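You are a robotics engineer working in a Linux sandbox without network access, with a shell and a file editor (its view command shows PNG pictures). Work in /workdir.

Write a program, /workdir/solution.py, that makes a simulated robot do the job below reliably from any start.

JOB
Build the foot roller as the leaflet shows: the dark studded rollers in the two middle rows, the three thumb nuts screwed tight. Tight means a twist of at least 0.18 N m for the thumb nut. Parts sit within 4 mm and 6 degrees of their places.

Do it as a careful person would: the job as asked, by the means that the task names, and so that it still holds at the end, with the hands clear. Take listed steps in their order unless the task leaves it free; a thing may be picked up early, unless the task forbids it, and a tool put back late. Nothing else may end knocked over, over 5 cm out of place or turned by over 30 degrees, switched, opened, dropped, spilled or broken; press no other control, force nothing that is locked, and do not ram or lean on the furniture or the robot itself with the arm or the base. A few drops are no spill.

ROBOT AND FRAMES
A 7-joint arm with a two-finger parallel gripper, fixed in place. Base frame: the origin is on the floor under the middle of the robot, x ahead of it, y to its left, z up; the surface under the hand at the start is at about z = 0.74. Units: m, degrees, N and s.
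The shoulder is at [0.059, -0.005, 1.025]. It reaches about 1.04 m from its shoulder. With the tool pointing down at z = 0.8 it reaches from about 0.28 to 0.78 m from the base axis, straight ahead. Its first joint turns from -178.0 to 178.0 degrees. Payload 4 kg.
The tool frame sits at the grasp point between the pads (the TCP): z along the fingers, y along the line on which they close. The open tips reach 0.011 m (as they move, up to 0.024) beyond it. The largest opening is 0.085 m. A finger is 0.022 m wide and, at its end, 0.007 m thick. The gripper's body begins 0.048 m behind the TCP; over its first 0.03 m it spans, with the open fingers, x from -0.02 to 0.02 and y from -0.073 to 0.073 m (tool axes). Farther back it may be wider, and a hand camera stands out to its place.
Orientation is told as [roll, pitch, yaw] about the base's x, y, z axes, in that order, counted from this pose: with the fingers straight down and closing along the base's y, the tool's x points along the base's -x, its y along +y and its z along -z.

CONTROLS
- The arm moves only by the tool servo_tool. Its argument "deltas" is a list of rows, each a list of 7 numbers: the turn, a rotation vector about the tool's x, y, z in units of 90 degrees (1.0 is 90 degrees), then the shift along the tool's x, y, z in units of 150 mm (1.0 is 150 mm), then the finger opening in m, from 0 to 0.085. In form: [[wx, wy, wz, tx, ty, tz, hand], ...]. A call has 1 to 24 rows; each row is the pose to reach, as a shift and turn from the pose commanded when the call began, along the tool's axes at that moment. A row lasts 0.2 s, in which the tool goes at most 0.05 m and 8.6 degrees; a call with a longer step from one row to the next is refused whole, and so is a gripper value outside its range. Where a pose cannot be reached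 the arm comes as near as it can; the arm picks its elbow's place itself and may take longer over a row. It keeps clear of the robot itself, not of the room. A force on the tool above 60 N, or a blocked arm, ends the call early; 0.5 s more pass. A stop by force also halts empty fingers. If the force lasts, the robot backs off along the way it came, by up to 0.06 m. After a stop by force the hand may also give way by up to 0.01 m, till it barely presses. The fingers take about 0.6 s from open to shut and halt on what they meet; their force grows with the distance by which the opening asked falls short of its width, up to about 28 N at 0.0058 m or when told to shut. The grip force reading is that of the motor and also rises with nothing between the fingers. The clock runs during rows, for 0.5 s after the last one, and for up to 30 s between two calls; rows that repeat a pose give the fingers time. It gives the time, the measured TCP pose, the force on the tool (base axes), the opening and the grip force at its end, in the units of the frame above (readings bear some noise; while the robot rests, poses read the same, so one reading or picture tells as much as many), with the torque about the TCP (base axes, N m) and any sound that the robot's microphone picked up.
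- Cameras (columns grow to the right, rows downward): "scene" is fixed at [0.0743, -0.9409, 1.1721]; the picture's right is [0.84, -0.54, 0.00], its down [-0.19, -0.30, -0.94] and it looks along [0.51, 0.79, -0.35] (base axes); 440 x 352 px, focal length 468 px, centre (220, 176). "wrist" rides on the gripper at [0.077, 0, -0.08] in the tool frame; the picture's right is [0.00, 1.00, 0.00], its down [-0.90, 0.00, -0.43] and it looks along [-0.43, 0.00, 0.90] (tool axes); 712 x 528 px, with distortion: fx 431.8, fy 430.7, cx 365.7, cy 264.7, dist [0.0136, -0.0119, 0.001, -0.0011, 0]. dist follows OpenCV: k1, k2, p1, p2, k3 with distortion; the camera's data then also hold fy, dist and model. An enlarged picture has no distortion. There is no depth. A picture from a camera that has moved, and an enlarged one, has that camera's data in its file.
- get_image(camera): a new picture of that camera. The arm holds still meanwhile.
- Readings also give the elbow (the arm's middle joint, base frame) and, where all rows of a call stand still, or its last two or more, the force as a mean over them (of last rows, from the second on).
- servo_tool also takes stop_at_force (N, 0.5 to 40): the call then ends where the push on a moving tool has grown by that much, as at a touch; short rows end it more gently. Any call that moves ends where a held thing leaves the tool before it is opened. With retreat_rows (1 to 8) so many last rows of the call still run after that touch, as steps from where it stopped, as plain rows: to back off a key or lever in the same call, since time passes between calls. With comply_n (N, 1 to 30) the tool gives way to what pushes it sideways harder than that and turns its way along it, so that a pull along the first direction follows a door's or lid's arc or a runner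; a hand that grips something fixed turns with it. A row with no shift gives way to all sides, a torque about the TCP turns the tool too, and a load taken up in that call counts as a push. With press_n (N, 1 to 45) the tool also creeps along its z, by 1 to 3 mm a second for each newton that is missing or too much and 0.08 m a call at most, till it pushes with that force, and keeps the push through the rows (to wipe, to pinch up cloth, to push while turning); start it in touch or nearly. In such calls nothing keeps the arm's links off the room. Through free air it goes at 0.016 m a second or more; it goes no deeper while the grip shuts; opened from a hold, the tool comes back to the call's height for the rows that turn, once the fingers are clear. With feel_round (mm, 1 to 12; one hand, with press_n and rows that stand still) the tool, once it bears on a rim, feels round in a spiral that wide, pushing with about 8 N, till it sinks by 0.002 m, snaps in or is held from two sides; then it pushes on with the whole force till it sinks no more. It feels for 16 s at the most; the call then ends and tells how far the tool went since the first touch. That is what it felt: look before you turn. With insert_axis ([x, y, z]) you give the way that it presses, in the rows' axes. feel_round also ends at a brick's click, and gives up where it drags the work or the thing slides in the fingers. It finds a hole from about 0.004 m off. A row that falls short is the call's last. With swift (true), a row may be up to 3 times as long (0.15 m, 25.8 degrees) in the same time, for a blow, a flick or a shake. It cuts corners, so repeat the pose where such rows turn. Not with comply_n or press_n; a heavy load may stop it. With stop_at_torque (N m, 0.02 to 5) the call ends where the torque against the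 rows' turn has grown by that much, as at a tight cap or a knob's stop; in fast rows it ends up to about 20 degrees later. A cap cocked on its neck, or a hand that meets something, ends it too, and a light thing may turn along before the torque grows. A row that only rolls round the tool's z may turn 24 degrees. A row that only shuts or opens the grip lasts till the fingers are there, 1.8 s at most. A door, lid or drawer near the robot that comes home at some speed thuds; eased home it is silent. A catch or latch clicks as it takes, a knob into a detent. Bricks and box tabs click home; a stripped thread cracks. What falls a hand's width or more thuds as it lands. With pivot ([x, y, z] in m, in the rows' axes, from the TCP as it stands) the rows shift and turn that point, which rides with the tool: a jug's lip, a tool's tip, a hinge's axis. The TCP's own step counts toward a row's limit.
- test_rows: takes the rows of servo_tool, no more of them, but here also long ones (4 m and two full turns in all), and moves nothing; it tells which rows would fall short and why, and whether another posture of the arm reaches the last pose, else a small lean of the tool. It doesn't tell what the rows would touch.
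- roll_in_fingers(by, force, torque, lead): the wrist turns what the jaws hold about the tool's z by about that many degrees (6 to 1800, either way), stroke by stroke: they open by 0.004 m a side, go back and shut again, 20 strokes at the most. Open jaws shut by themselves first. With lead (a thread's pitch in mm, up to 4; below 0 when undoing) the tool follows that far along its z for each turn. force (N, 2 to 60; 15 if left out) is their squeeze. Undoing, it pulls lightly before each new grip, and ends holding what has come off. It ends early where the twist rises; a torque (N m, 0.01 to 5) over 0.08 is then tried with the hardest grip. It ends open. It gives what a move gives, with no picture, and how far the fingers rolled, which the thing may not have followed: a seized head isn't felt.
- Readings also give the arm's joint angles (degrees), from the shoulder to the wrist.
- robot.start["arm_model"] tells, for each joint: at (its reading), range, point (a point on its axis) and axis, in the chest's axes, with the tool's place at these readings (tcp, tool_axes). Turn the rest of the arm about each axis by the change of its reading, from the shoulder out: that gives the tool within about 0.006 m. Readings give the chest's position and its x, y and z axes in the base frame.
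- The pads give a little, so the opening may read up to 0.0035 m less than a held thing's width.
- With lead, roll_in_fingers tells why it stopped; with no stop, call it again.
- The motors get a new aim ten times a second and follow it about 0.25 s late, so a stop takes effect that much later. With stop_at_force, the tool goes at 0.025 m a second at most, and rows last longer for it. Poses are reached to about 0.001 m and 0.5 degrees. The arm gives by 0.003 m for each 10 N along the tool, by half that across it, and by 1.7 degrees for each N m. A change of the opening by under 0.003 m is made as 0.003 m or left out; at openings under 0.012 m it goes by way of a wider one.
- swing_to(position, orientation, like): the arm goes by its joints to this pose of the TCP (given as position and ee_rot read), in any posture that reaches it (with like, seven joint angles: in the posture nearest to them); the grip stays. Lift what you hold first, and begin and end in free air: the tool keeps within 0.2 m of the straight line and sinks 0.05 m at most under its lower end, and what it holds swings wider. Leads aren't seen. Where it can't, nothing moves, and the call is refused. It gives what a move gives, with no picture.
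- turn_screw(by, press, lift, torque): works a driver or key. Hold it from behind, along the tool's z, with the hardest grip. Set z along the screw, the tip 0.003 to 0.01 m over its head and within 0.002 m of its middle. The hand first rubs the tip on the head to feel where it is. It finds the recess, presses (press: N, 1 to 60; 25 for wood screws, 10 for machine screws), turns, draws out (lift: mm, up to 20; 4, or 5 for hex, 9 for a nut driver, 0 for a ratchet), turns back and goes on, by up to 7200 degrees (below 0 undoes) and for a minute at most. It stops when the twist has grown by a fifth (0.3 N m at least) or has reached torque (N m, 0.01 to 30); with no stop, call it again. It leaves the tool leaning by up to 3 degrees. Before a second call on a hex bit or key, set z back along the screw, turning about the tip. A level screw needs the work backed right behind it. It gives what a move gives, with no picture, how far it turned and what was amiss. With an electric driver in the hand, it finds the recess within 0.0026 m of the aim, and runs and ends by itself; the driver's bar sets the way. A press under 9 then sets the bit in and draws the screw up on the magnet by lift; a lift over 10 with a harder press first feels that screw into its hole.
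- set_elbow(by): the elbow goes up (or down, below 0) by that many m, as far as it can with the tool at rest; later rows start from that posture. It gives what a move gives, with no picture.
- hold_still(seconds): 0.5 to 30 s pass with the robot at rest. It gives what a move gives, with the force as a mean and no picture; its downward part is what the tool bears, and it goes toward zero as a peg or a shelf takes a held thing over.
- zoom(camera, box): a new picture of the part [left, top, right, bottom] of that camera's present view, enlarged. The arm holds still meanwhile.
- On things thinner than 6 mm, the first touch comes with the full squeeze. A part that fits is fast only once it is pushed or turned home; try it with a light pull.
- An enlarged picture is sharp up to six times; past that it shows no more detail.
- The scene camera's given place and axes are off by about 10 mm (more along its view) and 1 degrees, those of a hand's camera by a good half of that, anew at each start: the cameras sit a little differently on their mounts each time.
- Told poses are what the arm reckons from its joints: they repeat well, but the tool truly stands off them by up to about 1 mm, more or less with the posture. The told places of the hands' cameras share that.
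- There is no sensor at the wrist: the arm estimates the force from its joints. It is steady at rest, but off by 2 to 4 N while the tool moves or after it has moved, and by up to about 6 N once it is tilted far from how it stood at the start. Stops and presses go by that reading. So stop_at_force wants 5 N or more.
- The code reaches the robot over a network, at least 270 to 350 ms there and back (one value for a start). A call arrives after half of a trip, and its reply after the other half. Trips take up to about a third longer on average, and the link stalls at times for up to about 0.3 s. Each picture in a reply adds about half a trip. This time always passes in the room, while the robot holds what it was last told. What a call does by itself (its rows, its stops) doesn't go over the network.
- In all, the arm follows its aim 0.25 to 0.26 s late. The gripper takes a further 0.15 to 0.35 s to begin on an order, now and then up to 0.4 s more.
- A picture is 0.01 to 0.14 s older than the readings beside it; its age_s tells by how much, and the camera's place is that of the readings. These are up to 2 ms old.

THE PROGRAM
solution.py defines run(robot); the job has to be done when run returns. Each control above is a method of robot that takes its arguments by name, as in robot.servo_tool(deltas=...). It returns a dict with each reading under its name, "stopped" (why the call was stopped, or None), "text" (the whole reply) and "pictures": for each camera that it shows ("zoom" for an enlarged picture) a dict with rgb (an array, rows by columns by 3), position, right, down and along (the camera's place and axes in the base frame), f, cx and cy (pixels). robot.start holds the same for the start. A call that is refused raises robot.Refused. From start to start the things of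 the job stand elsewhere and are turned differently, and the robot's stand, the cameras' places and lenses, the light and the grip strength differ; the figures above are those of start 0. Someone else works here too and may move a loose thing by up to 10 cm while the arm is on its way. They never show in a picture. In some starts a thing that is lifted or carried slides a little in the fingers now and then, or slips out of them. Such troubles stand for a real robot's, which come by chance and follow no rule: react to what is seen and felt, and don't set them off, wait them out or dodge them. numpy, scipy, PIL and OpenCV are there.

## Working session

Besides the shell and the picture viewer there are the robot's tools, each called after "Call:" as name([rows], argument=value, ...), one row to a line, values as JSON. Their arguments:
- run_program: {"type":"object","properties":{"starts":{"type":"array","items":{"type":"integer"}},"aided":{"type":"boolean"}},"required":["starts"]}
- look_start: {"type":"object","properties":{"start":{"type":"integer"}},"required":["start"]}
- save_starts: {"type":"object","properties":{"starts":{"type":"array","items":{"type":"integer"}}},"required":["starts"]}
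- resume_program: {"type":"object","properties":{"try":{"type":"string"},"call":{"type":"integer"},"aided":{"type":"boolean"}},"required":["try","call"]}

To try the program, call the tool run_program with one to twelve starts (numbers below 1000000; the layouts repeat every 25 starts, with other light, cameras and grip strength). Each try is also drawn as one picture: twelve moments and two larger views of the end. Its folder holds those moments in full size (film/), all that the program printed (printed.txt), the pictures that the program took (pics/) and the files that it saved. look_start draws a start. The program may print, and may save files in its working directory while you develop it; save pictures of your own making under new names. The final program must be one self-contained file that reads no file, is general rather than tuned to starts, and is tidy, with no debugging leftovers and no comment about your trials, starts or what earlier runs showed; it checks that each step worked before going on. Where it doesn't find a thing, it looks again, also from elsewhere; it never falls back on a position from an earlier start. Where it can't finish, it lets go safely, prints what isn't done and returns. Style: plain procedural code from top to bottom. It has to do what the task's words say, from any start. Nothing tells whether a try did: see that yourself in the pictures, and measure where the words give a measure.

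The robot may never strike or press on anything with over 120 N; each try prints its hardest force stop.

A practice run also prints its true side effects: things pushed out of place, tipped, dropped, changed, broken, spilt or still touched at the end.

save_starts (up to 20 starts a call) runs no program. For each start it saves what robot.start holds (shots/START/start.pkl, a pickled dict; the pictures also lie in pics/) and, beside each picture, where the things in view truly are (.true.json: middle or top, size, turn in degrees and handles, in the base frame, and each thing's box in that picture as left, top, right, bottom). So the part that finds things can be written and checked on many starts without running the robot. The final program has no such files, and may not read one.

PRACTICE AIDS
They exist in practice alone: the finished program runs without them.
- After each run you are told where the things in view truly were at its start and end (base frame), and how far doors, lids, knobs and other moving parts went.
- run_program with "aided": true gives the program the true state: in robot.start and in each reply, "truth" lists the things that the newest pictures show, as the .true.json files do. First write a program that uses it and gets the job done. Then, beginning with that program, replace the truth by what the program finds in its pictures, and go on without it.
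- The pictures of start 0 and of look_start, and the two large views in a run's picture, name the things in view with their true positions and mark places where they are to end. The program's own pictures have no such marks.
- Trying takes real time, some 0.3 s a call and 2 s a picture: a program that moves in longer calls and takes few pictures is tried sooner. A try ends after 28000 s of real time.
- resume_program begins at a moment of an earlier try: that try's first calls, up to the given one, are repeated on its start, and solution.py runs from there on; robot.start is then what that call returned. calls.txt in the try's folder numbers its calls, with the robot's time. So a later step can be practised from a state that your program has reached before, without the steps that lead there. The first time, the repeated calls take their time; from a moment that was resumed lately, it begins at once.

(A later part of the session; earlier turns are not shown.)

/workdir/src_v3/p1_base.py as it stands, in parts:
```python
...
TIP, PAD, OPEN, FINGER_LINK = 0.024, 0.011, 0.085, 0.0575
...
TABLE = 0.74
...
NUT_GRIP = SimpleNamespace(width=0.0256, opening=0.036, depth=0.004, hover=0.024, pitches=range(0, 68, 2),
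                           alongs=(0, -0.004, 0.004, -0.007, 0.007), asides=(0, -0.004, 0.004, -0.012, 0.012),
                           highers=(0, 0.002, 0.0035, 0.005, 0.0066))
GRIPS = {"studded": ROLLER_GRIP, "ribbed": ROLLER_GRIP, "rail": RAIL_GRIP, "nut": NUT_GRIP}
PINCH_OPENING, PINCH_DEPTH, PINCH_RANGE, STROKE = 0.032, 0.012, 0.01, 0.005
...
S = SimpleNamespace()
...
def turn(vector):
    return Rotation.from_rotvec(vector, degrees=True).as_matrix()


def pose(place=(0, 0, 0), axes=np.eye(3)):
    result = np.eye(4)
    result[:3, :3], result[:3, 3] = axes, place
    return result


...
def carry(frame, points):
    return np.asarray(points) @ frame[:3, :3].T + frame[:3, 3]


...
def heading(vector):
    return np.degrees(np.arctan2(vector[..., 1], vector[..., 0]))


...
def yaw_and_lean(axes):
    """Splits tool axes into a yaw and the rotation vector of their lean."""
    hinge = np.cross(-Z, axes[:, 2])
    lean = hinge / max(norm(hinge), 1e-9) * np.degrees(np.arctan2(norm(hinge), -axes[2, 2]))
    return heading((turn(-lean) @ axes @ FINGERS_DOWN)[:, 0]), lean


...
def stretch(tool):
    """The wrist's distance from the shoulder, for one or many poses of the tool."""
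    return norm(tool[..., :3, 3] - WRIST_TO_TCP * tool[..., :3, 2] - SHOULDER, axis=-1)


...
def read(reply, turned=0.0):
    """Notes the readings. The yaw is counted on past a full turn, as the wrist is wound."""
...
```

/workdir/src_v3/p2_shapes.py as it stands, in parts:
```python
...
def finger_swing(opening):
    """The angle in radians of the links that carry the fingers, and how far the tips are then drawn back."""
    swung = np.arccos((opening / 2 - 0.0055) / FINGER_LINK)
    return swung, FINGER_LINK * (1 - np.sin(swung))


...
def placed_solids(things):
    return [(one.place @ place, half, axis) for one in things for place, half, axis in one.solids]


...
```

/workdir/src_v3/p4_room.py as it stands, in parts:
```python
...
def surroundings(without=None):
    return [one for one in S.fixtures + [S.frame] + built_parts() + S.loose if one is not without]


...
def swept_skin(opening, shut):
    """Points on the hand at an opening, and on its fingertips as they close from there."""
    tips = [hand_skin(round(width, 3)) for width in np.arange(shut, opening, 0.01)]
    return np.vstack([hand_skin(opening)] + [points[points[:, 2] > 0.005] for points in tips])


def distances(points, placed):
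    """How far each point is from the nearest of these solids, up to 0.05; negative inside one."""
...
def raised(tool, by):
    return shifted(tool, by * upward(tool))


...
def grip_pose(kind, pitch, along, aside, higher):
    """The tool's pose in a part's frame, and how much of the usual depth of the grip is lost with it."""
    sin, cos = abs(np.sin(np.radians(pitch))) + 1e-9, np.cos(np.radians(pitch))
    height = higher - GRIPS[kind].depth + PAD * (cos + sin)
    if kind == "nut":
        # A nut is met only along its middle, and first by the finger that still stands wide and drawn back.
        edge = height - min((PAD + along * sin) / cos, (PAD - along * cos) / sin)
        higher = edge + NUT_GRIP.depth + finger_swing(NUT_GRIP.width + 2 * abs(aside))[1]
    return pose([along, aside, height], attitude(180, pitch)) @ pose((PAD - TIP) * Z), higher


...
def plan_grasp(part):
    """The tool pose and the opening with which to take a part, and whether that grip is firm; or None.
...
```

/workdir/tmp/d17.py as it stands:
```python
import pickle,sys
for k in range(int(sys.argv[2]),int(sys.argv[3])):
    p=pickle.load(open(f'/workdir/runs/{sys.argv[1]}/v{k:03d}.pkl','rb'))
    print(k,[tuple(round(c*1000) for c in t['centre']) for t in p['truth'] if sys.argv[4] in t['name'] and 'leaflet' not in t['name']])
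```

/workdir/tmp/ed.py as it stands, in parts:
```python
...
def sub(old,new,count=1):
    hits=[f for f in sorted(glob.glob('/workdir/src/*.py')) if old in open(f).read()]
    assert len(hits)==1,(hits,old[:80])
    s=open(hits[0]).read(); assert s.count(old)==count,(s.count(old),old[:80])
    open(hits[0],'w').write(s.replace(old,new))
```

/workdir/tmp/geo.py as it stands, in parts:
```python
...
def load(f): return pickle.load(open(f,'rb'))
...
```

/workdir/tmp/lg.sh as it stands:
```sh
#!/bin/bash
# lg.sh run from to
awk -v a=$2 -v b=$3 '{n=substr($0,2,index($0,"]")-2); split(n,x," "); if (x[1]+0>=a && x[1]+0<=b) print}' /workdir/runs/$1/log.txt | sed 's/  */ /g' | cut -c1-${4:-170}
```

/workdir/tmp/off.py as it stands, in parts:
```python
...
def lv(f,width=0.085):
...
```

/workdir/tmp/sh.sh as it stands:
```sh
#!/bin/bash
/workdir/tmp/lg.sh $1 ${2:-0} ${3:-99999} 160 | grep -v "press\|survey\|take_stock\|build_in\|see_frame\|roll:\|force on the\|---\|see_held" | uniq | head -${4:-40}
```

```bash
cd /workdir && tmp/lg.sh 040_start64 1227 1322 200 | head -60; python tmp/d17.py 040_start64 118 132 rail | cut -c1-220 | head -30
```

```text
[1227 2860] see_again True v194 [ 635.8 -603. 755.9] err [-0.2 0. 1.9] (tilt 0 yaw 178.0) tool [ 634.4 -594.8 805.5] y93 l44 j[-16. 79. 62. 47. -31. 42. -46.] 
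[1244 2890] see_held True v195 slid [ 1.1 -0.1 1.6 0. -5.9 0. ] m 0.54/0.59 err [-0.2 -0.1 3.1] (tilt 0 yaw -180.0) 
[1244 2890] see_frame True v195 [ 0.3 1.3 0.4 0. 0.1 -0.1] m 0.47/0.49 err [0.6 0.4 0.9] (tilt 0 yaw -88.0) 
[1247 2894] see_held True v196 slid [-0. -0. -0.1 -0. 0. 0. ] m 0.53/0.54 err [ 0.2 -1.4 3.1] (tilt 6 yaw -171.0) 
[1247 2894] see_frame True v196 [ 0.2 -0.3 -1. 0.1 0. 0. ] m 0.49/0.49 err [ 0.8 0.1 -0.1] (tilt 0 yaw -88.0) 
[1249 2900] STOP servo_tool in row 9: the force on the tool ch [0.6449, -0.191, 0.8365] [-0.4, -2.1, 2.3] 0.0255
[1250 2901] press [-3.5, -2.2, 7.0] [0.6449, -0.191, 0.8365]
[1254 2906] see_held True v197 slid [-0.5 0. 0.1 -0. -0. -0. ] m 0.55/0.55 err [ 0. -0.4 3.6] (tilt 0 yaw -172.0) 
[1254 2906] see_frame True v197 [-0.3 0.6 0.4 -0. -0. -0. ] m 0.49/0.49 err [0.5 0.7 0.3] (tilt 0 yaw -88.0) 
[1256 2911] STOP servo_tool in row 8: the force on the tool ch [0.6451, -0.1908, 0.8391] [-2.1, -0.7, 2.1] 0.0255
[1257 2912] press [-4.5, -1.2, 7.2] [0.6455, -0.1907, 0.8394]
[1261 2917] see_held True v198 slid [-0. -0. -0. -0. 0. 0.] m 0.47/0.49 err [ 0.2 -0.2 3.6] (tilt 1 yaw -169.0) 
[1261 2917] see_frame True v198 [-0.2 0.2 -0.1 0. 0. -0. ] m 0.50/0.50 err [0.4 0.8 0.2] (tilt 0 yaw -88.0) 
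[1265 2925] STOP servo_tool in row 9: the force on the tool ch [0.6438, -0.1905, 0.8364] [-1.2, -1.4, 2.6] 0.0255
[1266 2926] press [-0.8, -2.5, 7.1] [0.6438, -0.1904, 0.8364]
[1270 2931] see_held True v199 slid [ 0. 0.1 0.1 -0. 0. -0. ] m 0.50/0.51 err [0.3 0.2 2.7] (tilt 0 yaw -169.0) 
[1270 2931] see_frame True v199 [-1.5 1. -0.2 0. 0.1 0. ] m 0.50/0.49 err [0.8 0.7 0. ] (tilt 0 yaw -88.0) 
[1272 2936] STOP servo_tool in row 8: the force on the tool ch [0.6423, -0.1894, 0.8364] [0.5, -3.6, -1.4] 0.0255
[1273 2937] press [-2.3, -3.7, 3.6] [0.6424, -0.1893, 0.8364]
[1277 2942] see_held True v200 slid [ 0. -0. 0. -0. 0. 0.] m 0.50/0.52 err [ 0.1 -0.6 3.6] (tilt 0 yaw -170.0) 
[1277 2942] see_frame True v200 [-0.7 0.3 -0. -0. -0. -0.1] m 0.50/0.49 err [ 0.2 0. -0. ] (tilt 0 yaw -88.0) 
[1282 2951] STOP servo_tool in row 9: the force on the tool ch [0.6421, -0.1892, 0.8362] [-0.1, -1.6, 2.6] 0.0255
[1283 2952] press [-3.1, 0.5, 8.0] [0.6421, -0.1892, 0.8362]
[1287 2957] see_held True v201 slid [-0. 0. 0.1 -0. 0. -0. ] m 0.52/0.51 err [-0.2 -0.4 3.6] (tilt 1 yaw -170.0) 
[1287 2957] see_frame True v201 [-1. -0.4 0.1 -0. -0. 0. ] m 0.48/0.48 err [0.2 0.6 0.1] (tilt 0 yaw -88.0) 
[1292 2967] STOP servo_tool in row 10: the force on the tool c [0.6407, -0.1897, 0.8364] [-1.1, -1.9, 1.5] 0.0255
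[1293 2968] press [-2.8, -1.2, 6.7] [0.6407, -0.1897, 0.8364]
[1298 2974] see_held True v202 slid [-0.1 -0. 0.1 -0. 0. -0. ] m 0.51/0.50 err [-0.1 -0.8 3.7] (tilt 0 yaw -171.0) 
[1298 2974] see_frame True v202 [-0.6 0.4 0. 0. -0. -0. ] m 0.48/0.48 err [ 0.5 -0. 0.1] (tilt 0 yaw -88.0) 
[1303 2983] STOP servo_tool in row 8: the force on the tool ch [0.6417, -0.1895, 0.8394] [-1.4, 0.0, 1.7] 0.0255
[1304 2985] press [-4.4, -0.5, 7.1] [0.6421, -0.1893, 0.8397]
[1308 2989] see_held True v203 slid [-0. 0. 0.1 -0. 0. -0. ] m 0.51/0.52 err [-0.3 -0.5 3.6] (tilt 0 yaw -171.0) 
[1308 2989] see_frame True v203 [-0.2 -0.2 0.1 -0. 0. 0.1] m 0.49/0.49 err [ 0.4 -0.2 0.2] (tilt 0 yaw -88.0) 
[1313 2998] STOP servo_tool in row 8: the force on the tool ch [0.6399, -0.1892, 0.8365] [-0.6, -1.4, 3.9] 0.0255
[1314 2999] press [0.9, -1.9, 8.2] [0.6399, -0.1892, 0.8365]
[1316 3004] insert False [ 639.3 -189. 855.1] y107 l38 j[ 32. 60. 63. 90. -26. 37. -50.] off [-1.3 -0.1 22.8] cpu6
[1316 3004] build_in None cpu9
[1318 3010] STOP servo_tool in row 3: the force on the tool ch [0.4274, -0.1921, 0.8381] [-0.9, -1.1, -14.2] 0.0252
[1318 3010] travel False [ 427.7 -192.4 782.6] y108 l39 at [ 427.5 -192. 838. ] y108 l39 
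[1321 3015] STOP servo_tool in row 2: the force on the tool ch [0.4282, -0.1427, 0.8468] [-2.2, -1.2, -14.4] 0.0252
[1321 3015] travel False [ 427.7 -142.4 782.6] y108 l39 at [ 428.3 -142.6 846.7] y108 l39 
118 [(643, -81, 789), (577, -344, 749), (646, -198, 789), (644, -490, 748)]
119 [(643, -81, 789), (577, -344, 749), (646, -198, 789), (644, -490, 748)]
120 [(643, -81, 789), (461, 524, 10), (646, -198, 789)]
121 [(643, -81, 789), (461, 524, 10), (646, -198, 789), (644, -490, 748)]
122 [(643, -81, 789), (461, 524, 10), (646, -198, 789), (644, -490, 748)]
123 [(643, -81, 789), (461, 524, 10), (646, -198, 789)]
124 [(643, -81, 789), (461, 524, 10), (646, -198, 789)]
125 [(643, -81, 789), (461, 524, 10), (646, -198, 789)]
126 [(643, -81, 789), (461, 524, 10), (646, -198, 789)]
127 [(643, -81, 789), (461, 524, 10), (646, -198, 789)]
128 [(643, -81, 789), (461, 524, 10), (646, -198, 789)]
129 [(643, -81, 789), (461, 524, 10), (646, -198, 789)]
130 [(643, -81, 789), (461, 524, 10), (646, -198, 789)]
131 [(654, -436, 828), (461, 524, 10), (646, -198, 789), (644, -490, 748)]
```

View /workdir/runs/040_start64/film.png

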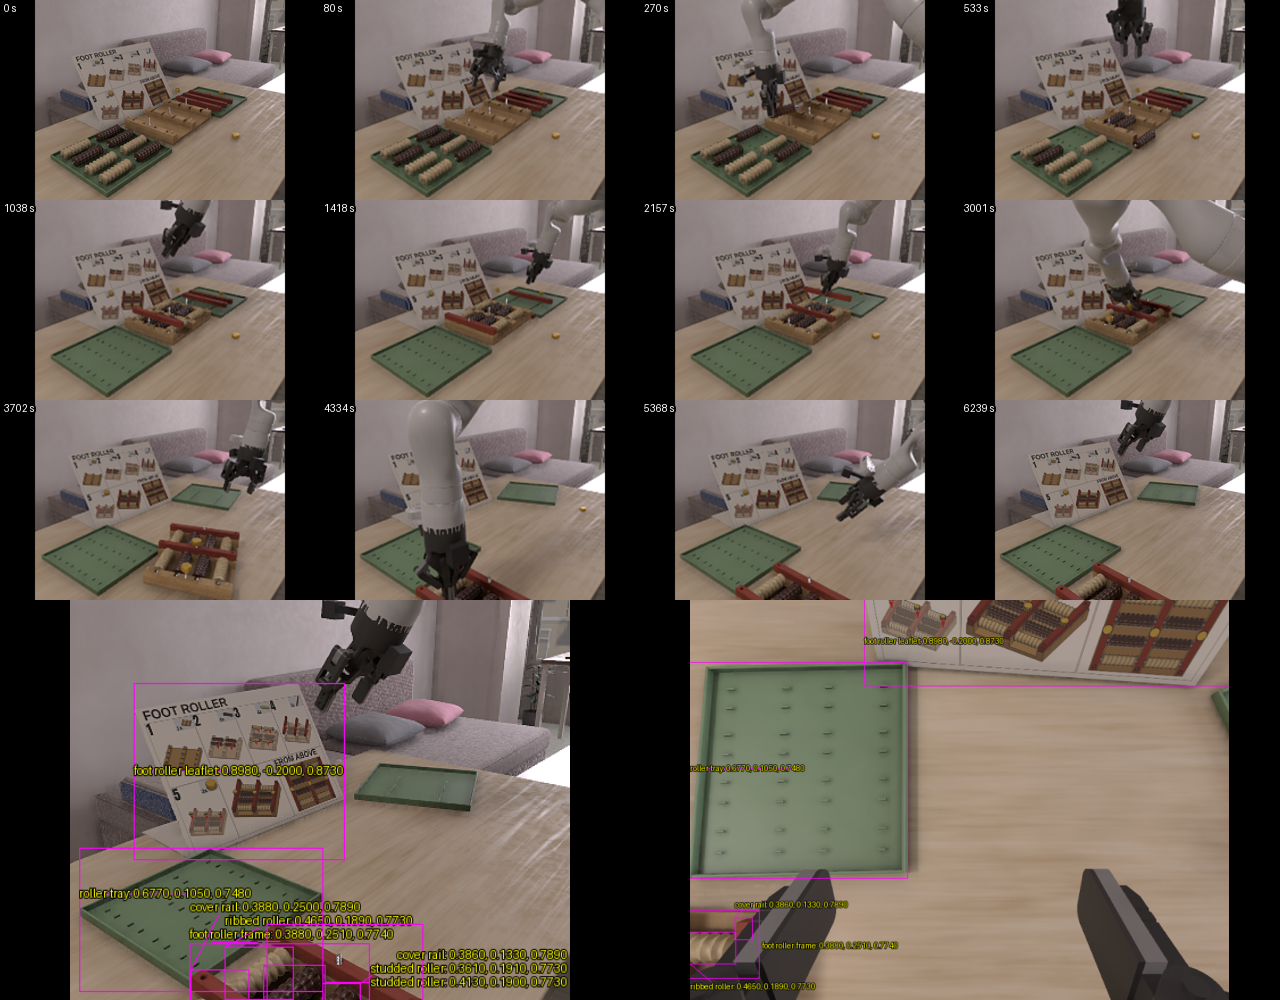

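```bash
cd /workdir && tmp/sh.sh 040_start60 655 900 16; python tmp/d17.py 040_start60 95 112 nut | cut -c1-200 | uniq -f1 | head; echo; tmp/sh.sh 040_start63 560 1100 24
```

```text
[660 1620] tighten True 
[662 1622] sits_right True [ 0. -0.7 1.6 -0.8 0.2 -0. ] m 0.64 err [ 1.3 -0.8 0.3] (tilt 0 yaw -138.0) 
[668 1635] see_again True v83 [ 872.4 -441. 748.9] err [ 0.4 -1. 0.9] (tilt 0 yaw -51.0) tool [ 864.5 -435.5 799.8] y150 l46 j[-27. 74. 4. 40. -4. 20. -0.] 
[681 1658] STOP servo_tool STRESS drop [0.7668, -0.3472, 0.8547] [-1.9, 0.1, 1.3] 0.0
[681 1658] travel False [ 620.9 -213. 857.9] y149 l46 at [ 767.4 -347.4 856.1] y150 l46 
[681 1658] insert False [ 767.4 -347.4 856.1] y150 l46 j[-21. 52. 7. 80. -5. 2. -3.] off [ 154.8 -124.8 22.9] 
[683 1661] put_aside None [ 767.1 -347.1 887.2] y150 l46 
[721 1731] examine None v93 at [ 767.1 -347.1] -> 
[721 1731] put_aside None [ 725.4 -334.7 901.1] y149 l17 
[758 1801] examine None v103 at [ 725.4 -334.7] -> 
[758 1801] put_aside None [ 697.7 -344.9 905. ] y148 l12 
[794 1870] examine None v113 at [ 697.7 -344.9] -> 
[794 1870] put_aside None [ 669.4 -355.5 905.8] y148 l12 
[830 1936] examine None v123 at [ 669.4 -355.5] -> 
[830 1936] put_aside None [ 641.6 -366.4 905.1] y148 l12 
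[866 2004] examine None v133 at [ 641.6 -366.4] -> 
95 [(635, -98, 807), (642, 20, 807), (809, -284, 756)]

[577 1235] tighten True 
[579 1237] sits_right True [ 0. -0.1 0.8 0.2 -0.3 0. ] m 0.65 err [1.1 0.3 1.2] (tilt 0 yaw 43.0) 
[584 1248] see_again True v72 [ 439.2 -481.2 749.4] err [ 1.2 -0.2 1.4] (tilt 0 yaw 141.0) tool [ 437.8 -480.6 799.5] y147 l0 j[-49. 54. 6. 67. -5. 59. 22.] 
[597 1271] STOP servo_tool STRESS drop [0.5731, -0.2929, 0.8561] [-1.4, 0.0, 0.9] 0.0
[597 1271] travel False [ 641.3 -199.8 857.8] y147 l0 at [ 573.9 -293.1 857. ] y147 l0 
[597 1271] insert False [ 573.9 -293.1 857. ] y147 l0 j[-27. 48. 6. 69. -6. 64. 1.] off [-67.5 -93.3 23.2] 
[599 1275] put_aside None [ 574. -293.4 887.3] y147 l0 
[636 1345] examine None v82 at [ 542. -345.] -> nut[ 538.7 -343.1 754.4] ax[ -3. 89. -46.] zz-0.46 m0.58/0.50 err [ 0.7 -0.1 0.4] (tilt 118 yaw -153.0) cpu10
[644 1382] see_again True v83 [ 538.9 -343.8 754.7] err [ 0.9 -0.8 0.7] (tilt 118 yaw -153.0) tool [ 541.4 -356.3 808. ] y90 l23 j[-38. 68. 22. 41. -32. 94. -37
[655 1400] pick False w 0.0248 [ 540.2 -355.4 809.1] y90 l24 firm False 
[661 1418] put_aside None [ 430.6 -361.5 808.6] y92 l23 
[699 1493] examine None v93 at [ 430. -324.] -> nut[ 432.2 -327.9 748.4] ax[ 0. 1. -100.] zz-1.00 m0.60/0.56 err [1.2 0.1 0.4] (tilt 180 yaw -151.0) cpu10
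[708 1530] see_again True v94 [ 431.8 -327.8 748.9] err [0.8 0.2 0.9] (tilt 180 yaw -151.0) tool [ 423.6 -326.6 799.7] y171 l44 j[-102. 64. -59. 128. -33. -19. 
[717 1544] pick False w 0.0256 [ 423.6 -327. 799.5] y167 l44 firm False 
[724 1563] put_aside None [ 429.7 -370.3 794.8] y90 l44 
[762 1637] examine None v104 at [ 430. -352.] -> nut[ 430.3 -351. 754. ] ax[ -3. 100. -1.] zz-0.01 m0.44/0.44 err [1.3 0. 1. ] (tilt 90 yaw -179.0) cpu9
[770 1671] see_again True v105 [ 430.1 -350. 753.9] err [1.1 1. 0.9] (tilt 90 yaw -179.0) tool [ 429.8 -334.5 800.1] y-89 l24 j[-22. 39. 11. 111. 39. 22. 86.] 
[793 1709] insert True [ 624.4 -203.5 829.7] y-165 l66 j[-84. 83. -66. 113. 5. -12. 83.] off [-0.7 0.1 0.7] 
[829 1959] tighten True 
[831 1960] sits_right True [-0.1 -0. 0.7 0.1 0.5 0. ] m 0.68 err [1.3 0.7 0.9] (tilt 0 yaw 128.0) 
[831 1960] plan_grasp None None 
[831 1960] plan_drag [ 860.6 -450.9 781. ] y90 l50 way [-25. 0. 0.] 
[863 2029] drag None [ 830.5 -450.7 812.3] y90 l50 
[863 2029] put_aside None [ 830.5 -450.7 812.3] y90 l50 
```

```bash
cd /workdir && cat > tmp/nz.py <<'E'
import re,glob,numpy as np
zs=[];first=0;n=0
for f in sorted(glob.glob('runs/03[0-9]_*/log.txt')+glob.glob('runs/040_*/log.txt')):
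    kind=None;pr=0
    for l in open(f):
        if ' --- ' in l: kind=l.split('---')[1].split()[0]; pr=0
        if ' press ' in l: pr+=1
        if kind=='nut' and ' insert ' in l and pr:
            m=re.search(r'off \[(.*?)\]',l); z=float(m.group(1).split()[2])
            if 'insert True' in l: zs.append(z)
            if pr>1 or 'False' in l: print(f[5:16],pr,'True' in l,z)
print(len(zs),np.percentile(zs,[0,5,25,50,75,95,100]))
E
python tmp/nz.py
```

```text
035_start41 4 False 22.6
035_start41 5 False 22.6
035_start41 2 True 0.4
035_start41 5 False 23.2
035_start42 2 True 0.9
036_start54 3 True 0.4
036_start55 3 True 0.6
040_start64 8 False 22.8
040_start64 9 False 22.1
86 [-3.   -0.1   0.3   0.55  0.8   1.3   1.8 ]
```

```bash
cd /workdir && tmp/sh.sh 040_start63 864 1500 22; tmp/lg.sh 040_start63 831 863 | head -12; python tmp/d17.py 040_start63 1 140 nut | cut -c1-200 | uniq -f1 | tail -12; python tmp/d17.py 040_start63 1 8 tray | uniq -f1;  python tmp/d17.py 040_start63 1 8 leaflet | uniq -f1
```

```text
[901 2099] examine None v118 at [ 878. -457.] -> nut[ 881.5 -459.2 749.1] ax[ -1. 2. 100.] zz1.00 m0.64/0.55 err [1.5 1.8 1.1] (tilt 0 yaw -157.0) cpu10
[901 2099] plan_grasp None None 
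[901 2099] plan_drag None None 
[901 2099] drag None [ 804.9 -430.4 885.8] y149 l35 
[901 2099] put_aside None [ 804.9 -430.4 885.8] y149 l35 
[928 2163] plan_grasp None None 
[928 2163] plan_drag None None 
[928 2163] drag None [ 561. -100.2 1050.8] y180 l32 
[928 2163] put_aside None [ 561. -100.2 1050.8] y180 l32 
[954 2213] plan_grasp None None 
[954 2213] plan_drag None None 
[954 2213] drag None [ 560.4 -99.3 1050.6] y-180 l32 
[954 2213] put_aside None [ 560.4 -99.3 1050.6] y-180 l32 
[980 2261] plan_grasp None None 
[980 2261] plan_drag None None 
[980 2261] drag None [ 560.3 -100.3 1050.4] y180 l32 
[980 2261] put_aside None [ 560.3 -100.3 1050.4] y180 l32 
[1006 2312] plan_grasp None None 
[1006 2312] plan_drag None None 
[1006 2312] drag None [ 560.7 -100.1 1051. ] y-180 l32 
[1006 2312] put_aside None [ 560.7 -100.1 1051. ] y-180 l32 
[1032 2362] plan_grasp None None 
[831 1960] see_frame True v108 [-0.1 0.3 -0. 0.1 0.1 -0.1] m 0.48/0.48 err [1.2 0.8 0.9] (tilt 0 yaw -90.0) 
[831 1960] sits_right True [-0.1 -0. 0.7 0.1 0.5 0. ] m 0.68 err [1.3 0.7 0.9] (tilt 0 yaw 128.0) 
[831 1960] --- nut [ 0. -119. 67.5]
[831 1960] plan_grasp None None 
[831 1960] plan_drag [ 860.6 -450.9 781. ] y90 l50 way [-25. 0. 0.] 
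[840 1984] press [-1.9, 0.4, 8.0] [0.8606, -0.4509, 0.7754]
[844 1992] STOP servo_tool in row 8: the force on the tool ch [0.8556, -0.4517, 0.7748] [-1.9, 0.0, 3.2] 0.0
[845 1994] press [-3.2, 0.7, 5.6] [0.8558, -0.4519, 0.7747]
[850 2003] press [-2.0, -2.0, 4.8] [0.85, -0.4508, 0.7704]
[855 2013] press [-0.5, -0.5, 4.7] [0.8448, -0.4506, 0.768]
[860 2022] press [-0.8, -0.5, 3.1] [0.8406, -0.4507, 0.7684]
[863 2029] drag None [ 830.5 -450.7 812.3] y90 l50 
1 [(438, -481, 748), (398, -239, 748), (872, -460, 748)]
58 [(438, -481, 748), (461, -197, 748), (872, -460, 748)]
69 [(438, -481, 748), (639, -80, 836), (872, -460, 748)]
70 [(438, -481, 748), (640, -82, 813), (872, -460, 748)]
71 [(438, -481, 748), (640, -81, 807), (872, -460, 748)]
73 [(538, -343, 754), (640, -81, 807), (872, -460, 748)]
84 [(431, -328, 748), (640, -81, 807), (872, -460, 748)]
95 [(429, -351, 753), (640, -81, 807), (872, -460, 748)]
106 [(641, -201, 836), (640, -81, 807), (872, -460, 748)]
107 [(640, -200, 813), (640, -81, 807), (872, -460, 748)]
108 [(640, -200, 807), (640, -82, 807), (872, -460, 748)]
109 [(640, -200, 807), (640, -82, 807), (880, -461, 748)]
1 [(645, 90, 748)]
2 [(644, -490, 748)]
4 [(645, 90, 748)]
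6 []
7 [(644, -490, 748)]
1 []
```

```bash
cd /workdir && cat tmp/off.py; tmp/sh.sh 040_start41 0 5000 400 | grep "plan_grasp\|drag\|pick\|insert False\|examine\|travel" | cut -c1-130 | sed -n 1,60p
```

```text
import pickle,glob,time,sys,os
exec(''.join(open(f).read() for f in sorted(glob.glob('/workdir/src/p[0-9]*.py'))))
np.set_printoptions(precision=2,suppress=True,linewidth=200)
NOM=np.array([[0,1,0],[-0.9023,0,-0.4312],[-0.4312,0,0.9023]])
NOMINAL=pose([0.077,0,-0.08],NOM.T)
def mount8():
    x=np.r_[np.array([-5.3,3.5,-5.6])/1000,np.radians([-0.41,-0.22,0.48])]
    return pose(NOMINAL[:3,3]+NOM.T@x[:3],(Rotation.from_rotvec(x[3:]).as_matrix()@NOM).T)
S.arm=pickle.load(open('/workdir/shots/0/start.pkl','rb'))['arm_model'];S.reply=None;S.mount=NOMINAL;S.built=[];S.missed=[];S.palettes={};S.doubt=0.001
def lv(f,width=0.085):
    p=pickle.load(open(f,'rb'))
    if 'jpg' in p: p['rgb']=cv2.imdecode(p['jpg'],1)
    if 'state' in p: vars(S).update(p['state'])
    S.tool=p['tool'] if 'tool' in p else pose(p['p'],p['R']);S.width=p.get('width',width)
    if 'state' in p and 'reply' not in p['state']:
        S.offsets=0
        S.reply={'position':S.tool[:3,3],'ee_rot':Rotation.from_matrix(S.tool[:3,:3]@FINGERS_DOWN).as_euler('xyz',degrees=True),'joint angles':S.joints,'chest position':[0,0,1.025],'chest axes':np.eye(3)}
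    v=develop(p);v.p=p;return v
def kind_of(n):
    return {'frame':'frame','rail':'rail','nut':'nut','leaflet':'leaflet'}.get(n.split()[-1],n.split()[0])
def true_things(T):
    out=[]
    for t in T:
        k=kind_of(t['name']);c=np.array(t['centre'],float)
        if k=='frame': out.append(thing(k,pose([c[0],c[1],TABLE],turn(Z*(t['yaw']+90)))))
        elif k=='rail': out.append(thing(k,pose(c,turn(Z*(t['yaw']+90)))))
        elif k=='leaflet': out.append(thing(k,pose(c,turn(Z*(t['yaw']+90))@turn(Y*30))))
        elif k in HALF: out.append(thing(k,pose(c,turn(Z*t['yaw']))))
    return out
def draw(v,items,scale=2,others=(),gain=1.0):
    im=np.clip(v.image[:,:,::-1]*115*gain,0,255).astype(np.uint8)
    im=cv2.resize(im,None,fx=scale,fy=scale,interpolation=2)
    for it in items:
        e,_=seen_edges(v,it.kind,it.place,[o for o in others if o is not it])
        if not len(e):continue
        px,w=traced(v,e,it.place)
        for p,d in zip(px,w):
            q=(p+0.5)*scale-0.5
            cv2.line(im,tuple(np.rint((q-d*1.5)*16).astype(int)),tuple(np.rint((q+d*1.5)*16).astype(int)),(255,255,0),1,cv2.LINE_AA,4)
    return im
def rel(a,b):
    d=inv(a)@b
    return np.r_[d[:3,3]*1000,Rotation.from_matrix(d[:3,:3]).as_rotvec(degrees=True)]
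[ 60 143] travel False [611.2 15.3 819. ] y-92 l0 at [611.2 15.7 819.2] y-92 l1 
[ 60 143] insert False [611.2 15.7 819.2] y-92 l1 j[ -8. 47. -16. 81. 14. 53. 76.] off [ 0.5 -0.1 28.2] 
[ 99 235] examine None v22 at [612. 19.] -> stu[610.3 15.7 773.8] ax[ 2. 100. -5.] zz1.00 m0.38/0.35 err [0.3 1.7 0.8] (tilt 15 ya
[354 685] travel False [630.3 -45.6 851. ] y178 l20 at [ 632.5 -105.2 854.8] y179 l20 
[354 685] insert False [ 632.5 -105.2 854.8] y179 l20 j[-14. 37. -2. 97. -6. 27. 16.] off [ 4. -59.5 43.8] 
[395 764] examine None v57 at [ 640. -191.] -> rai[ 639.6 -192.8 762.4] ax[-100. 1. -2.] zz0.01 m0.60/0.56 err [-1.4 1.2 13.4] (ti
[406 796] pick False w 0.0296 [ 548.7 -196.1 827.4] y180 l1 firm False 
[446 874] examine None v68 at [ 640. -191.] -> rai[ 639.9 -196.2 755.7] ax[-100. 1. -2.] zz0.72 m0.58/0.56 err [-1.1 -2.2 6.7] (ti
[446 874] plan_grasp None None 
[464 919] travel False [630.7 -44.9 849.6] y178 l20 at [ 637.9 -281.4 855. ] y179 l20 
[464 919] insert False [ 637.9 -281.4 855. ] y179 l20 j[ -8. 49. 41. 83. -55. 51. 67.] off [ 15.2 -236.1 44.9] 
[505 1000] examine None v79 at [ 647. -317.] -> rai[ 642.8 -188.6 754.5] ax[-100. 0. -0.] zz0.79 m0.64/0.43 err [1.8 5.4 5.5] (til
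[505 1000] plan_grasp None None 
[519 1055] travel False [631.3 -44.9 849.9] y178 l20 at [ 636.8 -220.7 854.7] y179 l20 
[519 1055] insert False [ 636.8 -220.7 854.7] y179 l20 j[-15. 41. 15. 89. -29. 35. 46.] off [ 11.4 -176. 44.5] 
[562 1136] examine None v90 at [ 640. -191.] -> rai[ 647.9 -192.6 763.1] ax[100. -0. 2.] zz-0.04 m0.61/0.56 err [ 6.9 1.4 14.1] (t
[583 1200] pick False w 0.0292 [ 594.2 -203.9 825.4] y179 l12 firm False 
[622 1277] examine None v103 at [ 640. -198.] -> rai[ 639.7 -195.2 757.6] ax[-100. -0. -1.] zz0.49 m0.60/0.57 err [-1.3 -1.2 8.6] 
[622 1277] plan_grasp None None 
[654 1345] plan_grasp None None 
[654 1345] plan_drag [ 639.6 -191. 798.4] y180 l0 way [-66.6 0. 0. ] 
[665 1373] drag None [ 574.2 -191.6 829.9] y180 l0 
[705 1451] examine None v116 at [ 640. -191.] -> rai[ 639.5 -195.6 756.7] ax[-100. -0. 0.] zz0.60 m0.60/0.58 err [-1.5 -1.6 7.7] (
[705 1451] plan_grasp None None 
[705 1451] plan_drag [ 639.6 -198.2 797.9] y178 l0 way [-66.6 2.3 0. ] 
[715 1492] drag None [ 572.8 -195.6 829. ] y178 l0 
[757 1572] examine None v126 at [ 640. -198.] -> rai[ 639.6 -196.6 756.7] ax[-100. 0. -0.] zz0.62 m0.57/0.56 err [-1.4 -2.6 7.7] (
[757 1572] plan_grasp None None 
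[757 1572] plan_drag [ 639.5 -198.8 798. ] y178 l0 way [-66.6 2.3 0. ] 
[767 1611] drag None [ 573.7 -196.8 828.9] y178 l0 
[806 1688] examine None v136 at [ 640. -191.] -> rai[ 639.6 -195.1 757.5] ax[100. 0. 0.] zz0.44 m0.63/0.60 err [-1.4 -1.1 8.5] (ti
[806 1688] plan_grasp None None 
[806 1688] plan_drag [ 639.6 -190.1 798. ] y178 l0 way [-66.6 2.3 0. ] 
[816 1729] drag None [ 573.7 -187.6 828.9] y178 l0 
[856 1807] examine None v146 at [ 640. -191.] -> rai[ 639.5 -195.8 756.9] ax[-100. -0. 0.] zz0.60 m0.61/0.59 err [-1.5 -1.8 7.9] (
[856 1807] plan_grasp None None 
[856 1807] plan_drag [ 639.5 -198.4 798.1] y176 l0 way [-66.4 4.6 0. ] 
[866 1848] drag None [ 573.4 -194.1 828.8] y176 l0 
[906 1925] examine None v156 at [ 640. -191.] -> rai[ 639.6 -196.5 757.4] ax[100. 0. -0.] zz0.72 m0.61/0.59 err [-1.4 -2.5 8.4] (t
[909 1949] plan_grasp None None 
[909 1949] plan_drag [ 639.6 -196. 798.8] y178 l0 way [-66.6 2.3 0. ] 
[919 1974] drag None [ 573.3 -193.3 829.5] y178 l0 
[959 2053] examine None v166 at [ 640. -191.] -> rai[ 639.7 -195.2 758.1] ax[-100. 0. -0.] zz0.44 m0.63/0.60 err [-1.3 -1.2 9.1] (
[974 2091] pick False w 0.0 [ 637.3 -210.4 783.2] y178 l28 firm False 
[1016 2172] examine None v177 at [ 640. -191.] -> rai[ 640.1 -191.5 751.7] ax[-100. -0. -4.] zz0.02 m0.69/0.62 err [-1.9 1.5 2.7] 
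[1016 2172] plan_grasp None None 
[1016 2172] plan_drag [ 639.7 -195.8 788.4] y178 l10 way [-66.6 2.3 0. ] 
[1026 2215] drag None [ 573.8 -193.5 822.6] y178 l10 
[1066 2293] examine None v187 at [ 577. -191.] -> rai[ 577.7 -189.7 754.7] ax[100. -0. 4.] zz0.03 m0.71/0.65 err [-2.3 0.3 5.7] (t
[1085 2346] pick False w 0.0201 [ 486.2 -189. 816.5] y179 l3 firm False 
[1132 2448] examine None v198 at [ 423. -198.] -> rai[ 423.3 -198.3 746.4] ax[ 5. 100. -1.] zz1.00 m0.73/0.63 err [ 0.3 1.7 -3.6] 
[1184 2556] travel False [636.1 81.4 858.6] y118 l44 at [635.8 79.8 856.8] y118 l44 
[1184 2556] insert False [635.8 79.8 856.8] y118 l44 j[ 65. 73. 78. 86. -33. 52. -62.] off [-0.4 -1.7 22.2] 
[1223 2628] examine None v212 at [640. 40.] -> nut[639.2 39.7 781.9] ax[-48. 22. 85.] zz0.85 m0.67/0.59 err [ 0.2 -0.3 -0.1] (tilt
[1246 2684] pick False w 0.0252 [641.7 39.2 841.9] y141 l18 firm False cpu5
[1291 2773] examine None v224 at [430. 54.] -> nut[429.6 52.6 746.6] ax[ -0. 4. 100.] zz1.00 m0.59/0.58 err [-1.4 0.6 -1.4] (tilt 
[1372 3100] pick False w 0.026 [ 746.1 -439.8 811.8] y120 l28 firm False 
[1418 3190] examine None v239 at [ 430. -450.] -> nut[ 428.7 -448.9 750.7] ax[ -2. 1. 100.] zz1.00 m0.62/0.61 err [-1.3 2.1 2.7] (
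[1491 3514] pick False w 0.0355 [ 428.2 -448.8 800.9] y156 l1 firm True 
[1533 3589] examine None v254 at [ 430. -450.] -> nut[ 428.6 -449. 750.6] ax[ -1. 2. 100.] zz1.00 m0.63/0.62 err [-1.4 2. 2.6] (ti
```

```bash
cd /workdir && ls -d runs/*start13 runs/*start38 runs/*start63 2>/dev/null; for r in $(ls -d runs/*start13 runs/*start38 2>/dev/null); do echo $r; grep -h "see_again.* 87[0-9]\.\|plan_grasp None" $r/log.txt | cut -c1-190; done; cat > tmp/d30.py <<'E'
exec(open('/workdir/tmp/off.py').read())
v=lv('/workdir/runs/040_start63/v108.pkl')
print([ (f.kind,f.place[:3,3],heading(f.place[:3,0]),getattr(f,'half',None)) for f in S.fixtures])
for n in range(1,9):
    w=pickle.load(open(f'/workdir/runs/040_start63/v{n:03d}.pkl','rb'))
    for t in w['truth']:
        if 'leaflet' in t['name']: print(t['centre'],t['yaw'])
print([(p.kind,p.place[:3,3]) for p in S.loose])
p=S.loose[0]
print(plan_grasp(p))
F=S.fixtures
for keep in ([F[0]],F[1:],[]):
    S.fixtures=keep; g=plan_grasp(p); print(len(keep), g and (g.tool[:3,3],yaw_and_lean(g.tool[:3,:3]),stretch(g.tool)))
E
python tmp/d30.py
```

```text
runs/014_start13
runs/018_start13
runs/040_start63
runs/014_start13
[522  1246]      see_again True v54 [ 871.8 -459.5  749.1] err [-0.2  0.5  1.1] (tilt 0) tool [ 856.2 -471.2  802.5] y-177 l62 j[-50.  89. -42.  24. -21.  35.  80.] 
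runs/018_start13
[446  1000]      see_again True v49 [ 871.8 -459.9  749. ] err [-0.2  0.1  1. ] (tilt 0 yaw -154.0) tool [ 854.  -465.2  795.7] y-174 l66 j[-51.  94. -54.  22. -14.  38.  85.] 
[('leaflet', array([ 0.88, -0.2 ,  0.74]), np.float64(0.11885079859491388), None), ('tray', array([ 0.65, -0.49,  0.74]), np.float64(0.0), array([0.13, 0.13])), ('tray', array([0.64, 0.09, 0.74]), np.float64(0.0), array([0.14, 0.13]))]
[0.877, -0.2, 0.873] -90.0
[('nut', array([ 0.87, -0.46,  0.75]))]
None
1 None
2 (array([ 0.87, -0.45,  0.77]), (np.float64(150.01067707369424), array([-23.03, -39.86,   0.  ])), np.float64(0.7027590721867778))
0 (array([ 0.87, -0.45,  0.77]), (np.float64(150.01067707369424), array([-23.03, -39.86,   0.  ])), np.float64(0.7027590721867778))
```

```bash
cd /workdir && cat > tmp/d31.py <<'E'
exec(open('/workdir/tmp/off.py').read())
v=lv('/workdir/runs/040_start63/v108.pkl')
p=S.loose[0]; print(p.place, S.fixtures[0].place[:3,3]*1000)
placed=placed_solids(surroundings(p))
rows=[]
body=pose(p.place[:3,3])
for roll in (0,-15,15,-30,30):
  best=[]
  for pitch in range(30,72,4):
    for yaw in range(-70,40,4):
        for along,higher in ((0,0),(-0.007,0),(-0.007,0.0035),(-0.004,0.002)):
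            t,lost=grip_pose('nut',pitch,along,0,higher)
            T=body@pose(axes=turn(yaw*Z)@turn(roll*X))@t
            if stretch(T)>0.729: continue
            pts=swept_skin(0.036,0.0256)
            rs=np.array([distances(carry(raised(T,l),pts[:,:3]),placed)-pts[:,3] for l in (0,.015,.03)])
            i=np.unravel_index(rs.argmin(),rs.shape)
            best.append((round(rs.min()*1000,1),pitch,yaw,along,higher,round(lost*1000,1),round(float(stretch(T)),3),i[0],(pts[i[1]]*1000).round().tolist(), round(float((carry(T,pts[:,:3])[:,2]-pts[:,3]).min()-TABLE)*1000,1)))
  best.sort(reverse=True)
  print(roll)
  for b in best[:5]: print('  ',b)
E
python tmp/d31.py; cat tmp/lay.py | head -30
```

```text
[[ 1.    0.   -0.    0.87]
 [-0.    1.    0.   -0.46]
 [ 0.   -0.    1.    0.75]
 [ 0.    0.    0.    1.  ]] [ 880.84 -199.23  740.  ]
0
   (np.float64(-2.9), 66, 6, -0.007, 0.0035, np.float64(7.2), 0.721, np.int64(0), [9.0, -56.0, -43.0, 1.0], 8.2)
   (np.float64(-2.9), 66, 6, -0.007, 0, np.float64(3.7), 0.722, np.int64(0), [9.0, -56.0, -43.0, 1.0], 4.7)
   (np.float64(-3.1), 70, 6, -0.007, 0.0035, np.float64(5.1), 0.72, np.int64(0), [-54.0, -18.0, -77.0, 1.0], 1.1)
   (np.float64(-3.1), 62, 6, -0.007, 0.0035, np.float64(8.6), 0.724, np.int64(0), [9.0, -56.0, -43.0, 1.0], 8.2)
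   (np.float64(-3.1), 62, 6, -0.007, 0, np.float64(5.1), 0.725, np.int64(0), [9.0, -56.0, -43.0, 1.0], 4.7)
-15
   (np.float64(-5.1), 62, 14, -0.007, 0.0035, np.float64(8.6), 0.722, np.int64(2), [14.0, -51.0, -24.0, 1.0], 1.9)
   (np.float64(-5.2), 58, 14, -0.007, 0.0035, np.float64(9.6), 0.721, np.int64(2), [14.0, -44.0, -26.0, 1.0], 2.0)
   (np.float64(-5.5), 62, 14, -0.007, 0, np.float64(5.1), 0.723, np.int64(2), [9.0, -50.0, -27.0, 1.0], -1.5)
   (np.float64(-5.5), 62, -6, 0, 0, np.float64(2.9), 0.671, np.int64(0), [-20.0, -52.0, -68.0, 1.0], -1.5)
   (np.float64(-5.5), 58, 14, -0.004, 0.002, np.float64(3.3), 0.723, np.int64(1), [3.0, -54.0, -37.0, 1.0], 0.5)
15
   (np.float64(-0.6), 62, -2, -0.007, 0.0035, np.float64(8.6), 0.725, np.int64(0), [-9.0, -56.0, -43.0, 1.0], 1.9)
   (np.float64(-1.5), 62, -2, -0.007, 0, np.float64(5.1), 0.725, np.int64(0), [-9.0, -56.0, -43.0, 1.0], -1.5)
   (np.float64(-1.9), 66, -2, -0.007, 0.0035, np.float64(7.2), 0.717, np.int64(0), [-54.0, 18.0, -77.0, 1.0], 1.8)
   (np.float64(-2.1), 62, -2, -0.004, 0.002, np.float64(2.8), 0.727, np.int64(0), [-9.0, -58.0, -48.0, 1.0], 0.4)
   (np.float64(-3.4), 66, -2, -0.004, 0.002, np.float64(3.2), 0.72, np.int64(0), [-54.0, 18.0, -77.0, 1.0], 0.4)
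-30
   (np.float64(-5.3), 46, 30, -0.007, 0.0035, np.float64(10.9), 0.727, np.int64(2), [14.0, -40.0, -20.0, 1.0], -4.1)
   (np.float64(-5.3), 42, 30, -0.007, 0.0035, np.float64(11.0), 0.724, np.int64(2), [14.0, -45.0, -22.0, 1.0], -4.1)
   (np.float64(-5.4), 70, 18, 0, 0, np.float64(2.9), 0.729, np.int64(2), [8.0, -46.0, -36.0, 1.0], -10.1)
   (np.float64(-5.4), 54, 26, -0.004, 0.002, np.float64(4.6), 0.725, np.int64(2), [14.0, -51.0, -24.0, 1.0], -5.6)
   (np.float64(-5.4), 54, 22, 0, 0, np.float64(2.2), 0.714, np.int64(2), [9.0, -48.0, -34.0, 1.0], -7.3)
30
   (np.float64(3.5), 50, -18, -0.007, 0.0035, np.float64(10.7), 0.729, np.int64(0), [-9.0, -58.0, -48.0, 1.0], -4.2)
   (np.float64(1.9), 50, -18, -0.007, 0, np.float64(7.2), 0.729, np.int64(0), [-9.0, -58.0, -48.0, 1.0], -7.2)
   (np.float64(1.0), 54, -18, -0.007, 0.0035, np.float64(10.3), 0.715, np.int64(0), [-9.0, -58.0, -48.0, 1.0], -4.3)
   (np.float64(0.9), 58, -14, -0.007, 0.0035, np.float64(9.6), 0.716, np.int64(0), [-9.0, 64.0, -64.0, 1.0], -4.3)
   (np.float64(0.6), 54, -18, -0.004, 0.002, np.float64(4.6), 0.717, np.int64(0), [-9.0, -60.0, -53.0, 1.0], -5.6)
import json,pickle,numpy as np,sys
for i in range(25):
    try: d=pickle.load(open(f'shots/{i}/start.pkl','rb'))
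    except Exception as e: continue
    T=json.load(open(f'shots/{i}/pics/000_scene.true.json'))['things']
    w=d['pictures']['wrist']
    print(i,'tcp',d['position'],'cam',np.round(w['position']-d['position'],4),np.round(w['along'],3),w['f'],w['cx'],w['cy'],'chest',d['chest position'])
    s=''
    for t in T:
        if 'roller'==t['name'][-6:]: continue
        s+=f" {t['name'].split()[-1]}{t['centre']}/{t['yaw']:.0f}"
    print('   ',s)
    R=[t for t in T if t['name'][-6:]=='roller']
    print('   ',' '.join(f"{t['name'][0]}{t['centre'][:2]}/{t['yaw']:.0f}" for t in R), set(tuple(t['size']) for t in T))
```

```bash
cd /workdir && cat tmp/ed.py; cat > tmp/d32.py <<'E'
exec(open('/workdir/tmp/off.py').read())
from multiprocessing import Pool
v=lv('/workdir/runs/040_start63/v108.pkl')
p=S.loose[0]
def f(xy):
    p.place=pose([xy[0],xy[1],0.749]); S.missed=[]
    t=time.time(); g=plan_grasp(p)
    if not g: return '   --   '
    o=inv(g.tool)@p.place
    return f"{'F' if g.firm else 'n'}{norm(yaw_and_lean(g.tool[:3,:3])[1]):2.0f}/{abs(o[1,3])*1000:2.0f}  "
xs=np.arange(0.79,0.95,0.02); ys=[-0.43,-0.44,-0.45,-0.46,-0.47,-0.48,-0.5,-0.53]
t=time.time()
with Pool(os.cpu_count()) as P: R=P.map(f,[(x,y) for y in ys for x in xs])
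print('      '+''.join(f'{x:7.2f} ' for x in xs))
for i,y in enumerate(ys): print(f'{y:6.2f}  '+''.join(R[i*len(xs):(i+1)*len(xs)]))
print(time.time()-t, os.cpu_count())
E
python tmp/d32.py
cat > tmp/e.py <<'E'
exec(open('/workdir/tmp/ed.py').read())
sub('''        edge = height - min((PAD + along * sin) / cos, (PAD - along * cos) / sin)
        higher = edge + NUT_GRIP.depth + finger_swing(NUT_GRIP.width + 2 * abs(aside))[1]
''','''        back = finger_swing(NUT_GRIP.width + 2 * abs(aside))[1]
        higher = NUT_GRIP.depth + height - min((PAD - back + along * sin) / cos, (PAD - along * cos) / sin)
''')
sub('''alongs=(0, -0.004, 0.004, -0.007, 0.007), asides=(0, -0.004, 0.004, -0.012, 0.012),
                           highers=''','''alongs=(0, -0.004, 0.004, -0.007, 0.007),
                           asides=(0, -0.004, 0.004, -0.012, 0.012, -0.02, 0.02),
                           highers=''')
E
python tmp/e.py; python tmp/d32.py
```

```text
import sys,glob
def sub(old,new,count=1):
    hits=[f for f in sorted(glob.glob('/workdir/src/*.py')) if old in open(f).read()]
    assert len(hits)==1,(hits,old[:80])
    s=open(hits[0]).read(); assert s.count(old)==count,(s.count(old),old[:80])
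    open(hits[0],'w').write(s.replace(old,new))
         0.79    0.81    0.83    0.85    0.87    0.89    0.91    0.93 
 -0.43  n62/ 4     --      --      --      --      --      --      --   
 -0.44  n44/ 0  F60/ 0  F60/ 0     --      --      --      --      --   
 -0.45  F32/ 0  F44/ 0  F60/ 0  n66/ 0     --      --      --      --   
 -0.46  n44/ 0  F44/ 0  F60/ 0  F60/ 0  n66/ 4     --      --      --   
 -0.47  n44/ 0  F44/ 0  F46/ 0  F50/ 0  F60/ 0  n62/12     --      --   
 -0.48  n46/ 0  F44/ 0  F46/ 0  F46/ 0  F60/ 0  n60/12     --      --   
 -0.50  n46/ 0  F44/ 0  F46/ 0  F46/ 0  F60/ 0  F56/ 0  F60/ 0  F66/ 4  
 -0.53  n46/12  F46/ 0  F50/ 0  F54/ 0  F58/ 0  F60/ 0  F62/ 0     --   
41.872315645217896 2
         0.79    0.81    0.83    0.85    0.87    0.89    0.91    0.93 
 -0.43  n58/12     --      --      --      --      --      --      --   
 -0.44  n46/ 0  F60/ 0  F62/ 0     --      --      --      --      --   
 -0.45  F32/ 0  F46/ 0  F60/ 0  n66/ 0     --      --      --      --   
 -0.46  n46/ 0  F46/ 0  F60/ 0  F62/ 0  n66/ 4     --      --      --   
 -0.47  n46/ 0  F46/ 0  F46/ 0  F50/ 0  F62/ 0  n62/20     --      --   
 -0.48  n46/ 0  F46/ 0  F46/ 0  F48/ 0  F54/ 0  F58/12  F64/20  F66/20  
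 -0.50  n46/ 0  F46/ 0  F46/ 0  F46/ 0  F62/ 0  F56/ 0  F62/ 0  F66/12  
 -0.53  n56/12  F46/ 0  F50/ 0  F54/ 0  F58/ 0  F62/ 0  F62/ 0     --   
54.15665411949158 2
```

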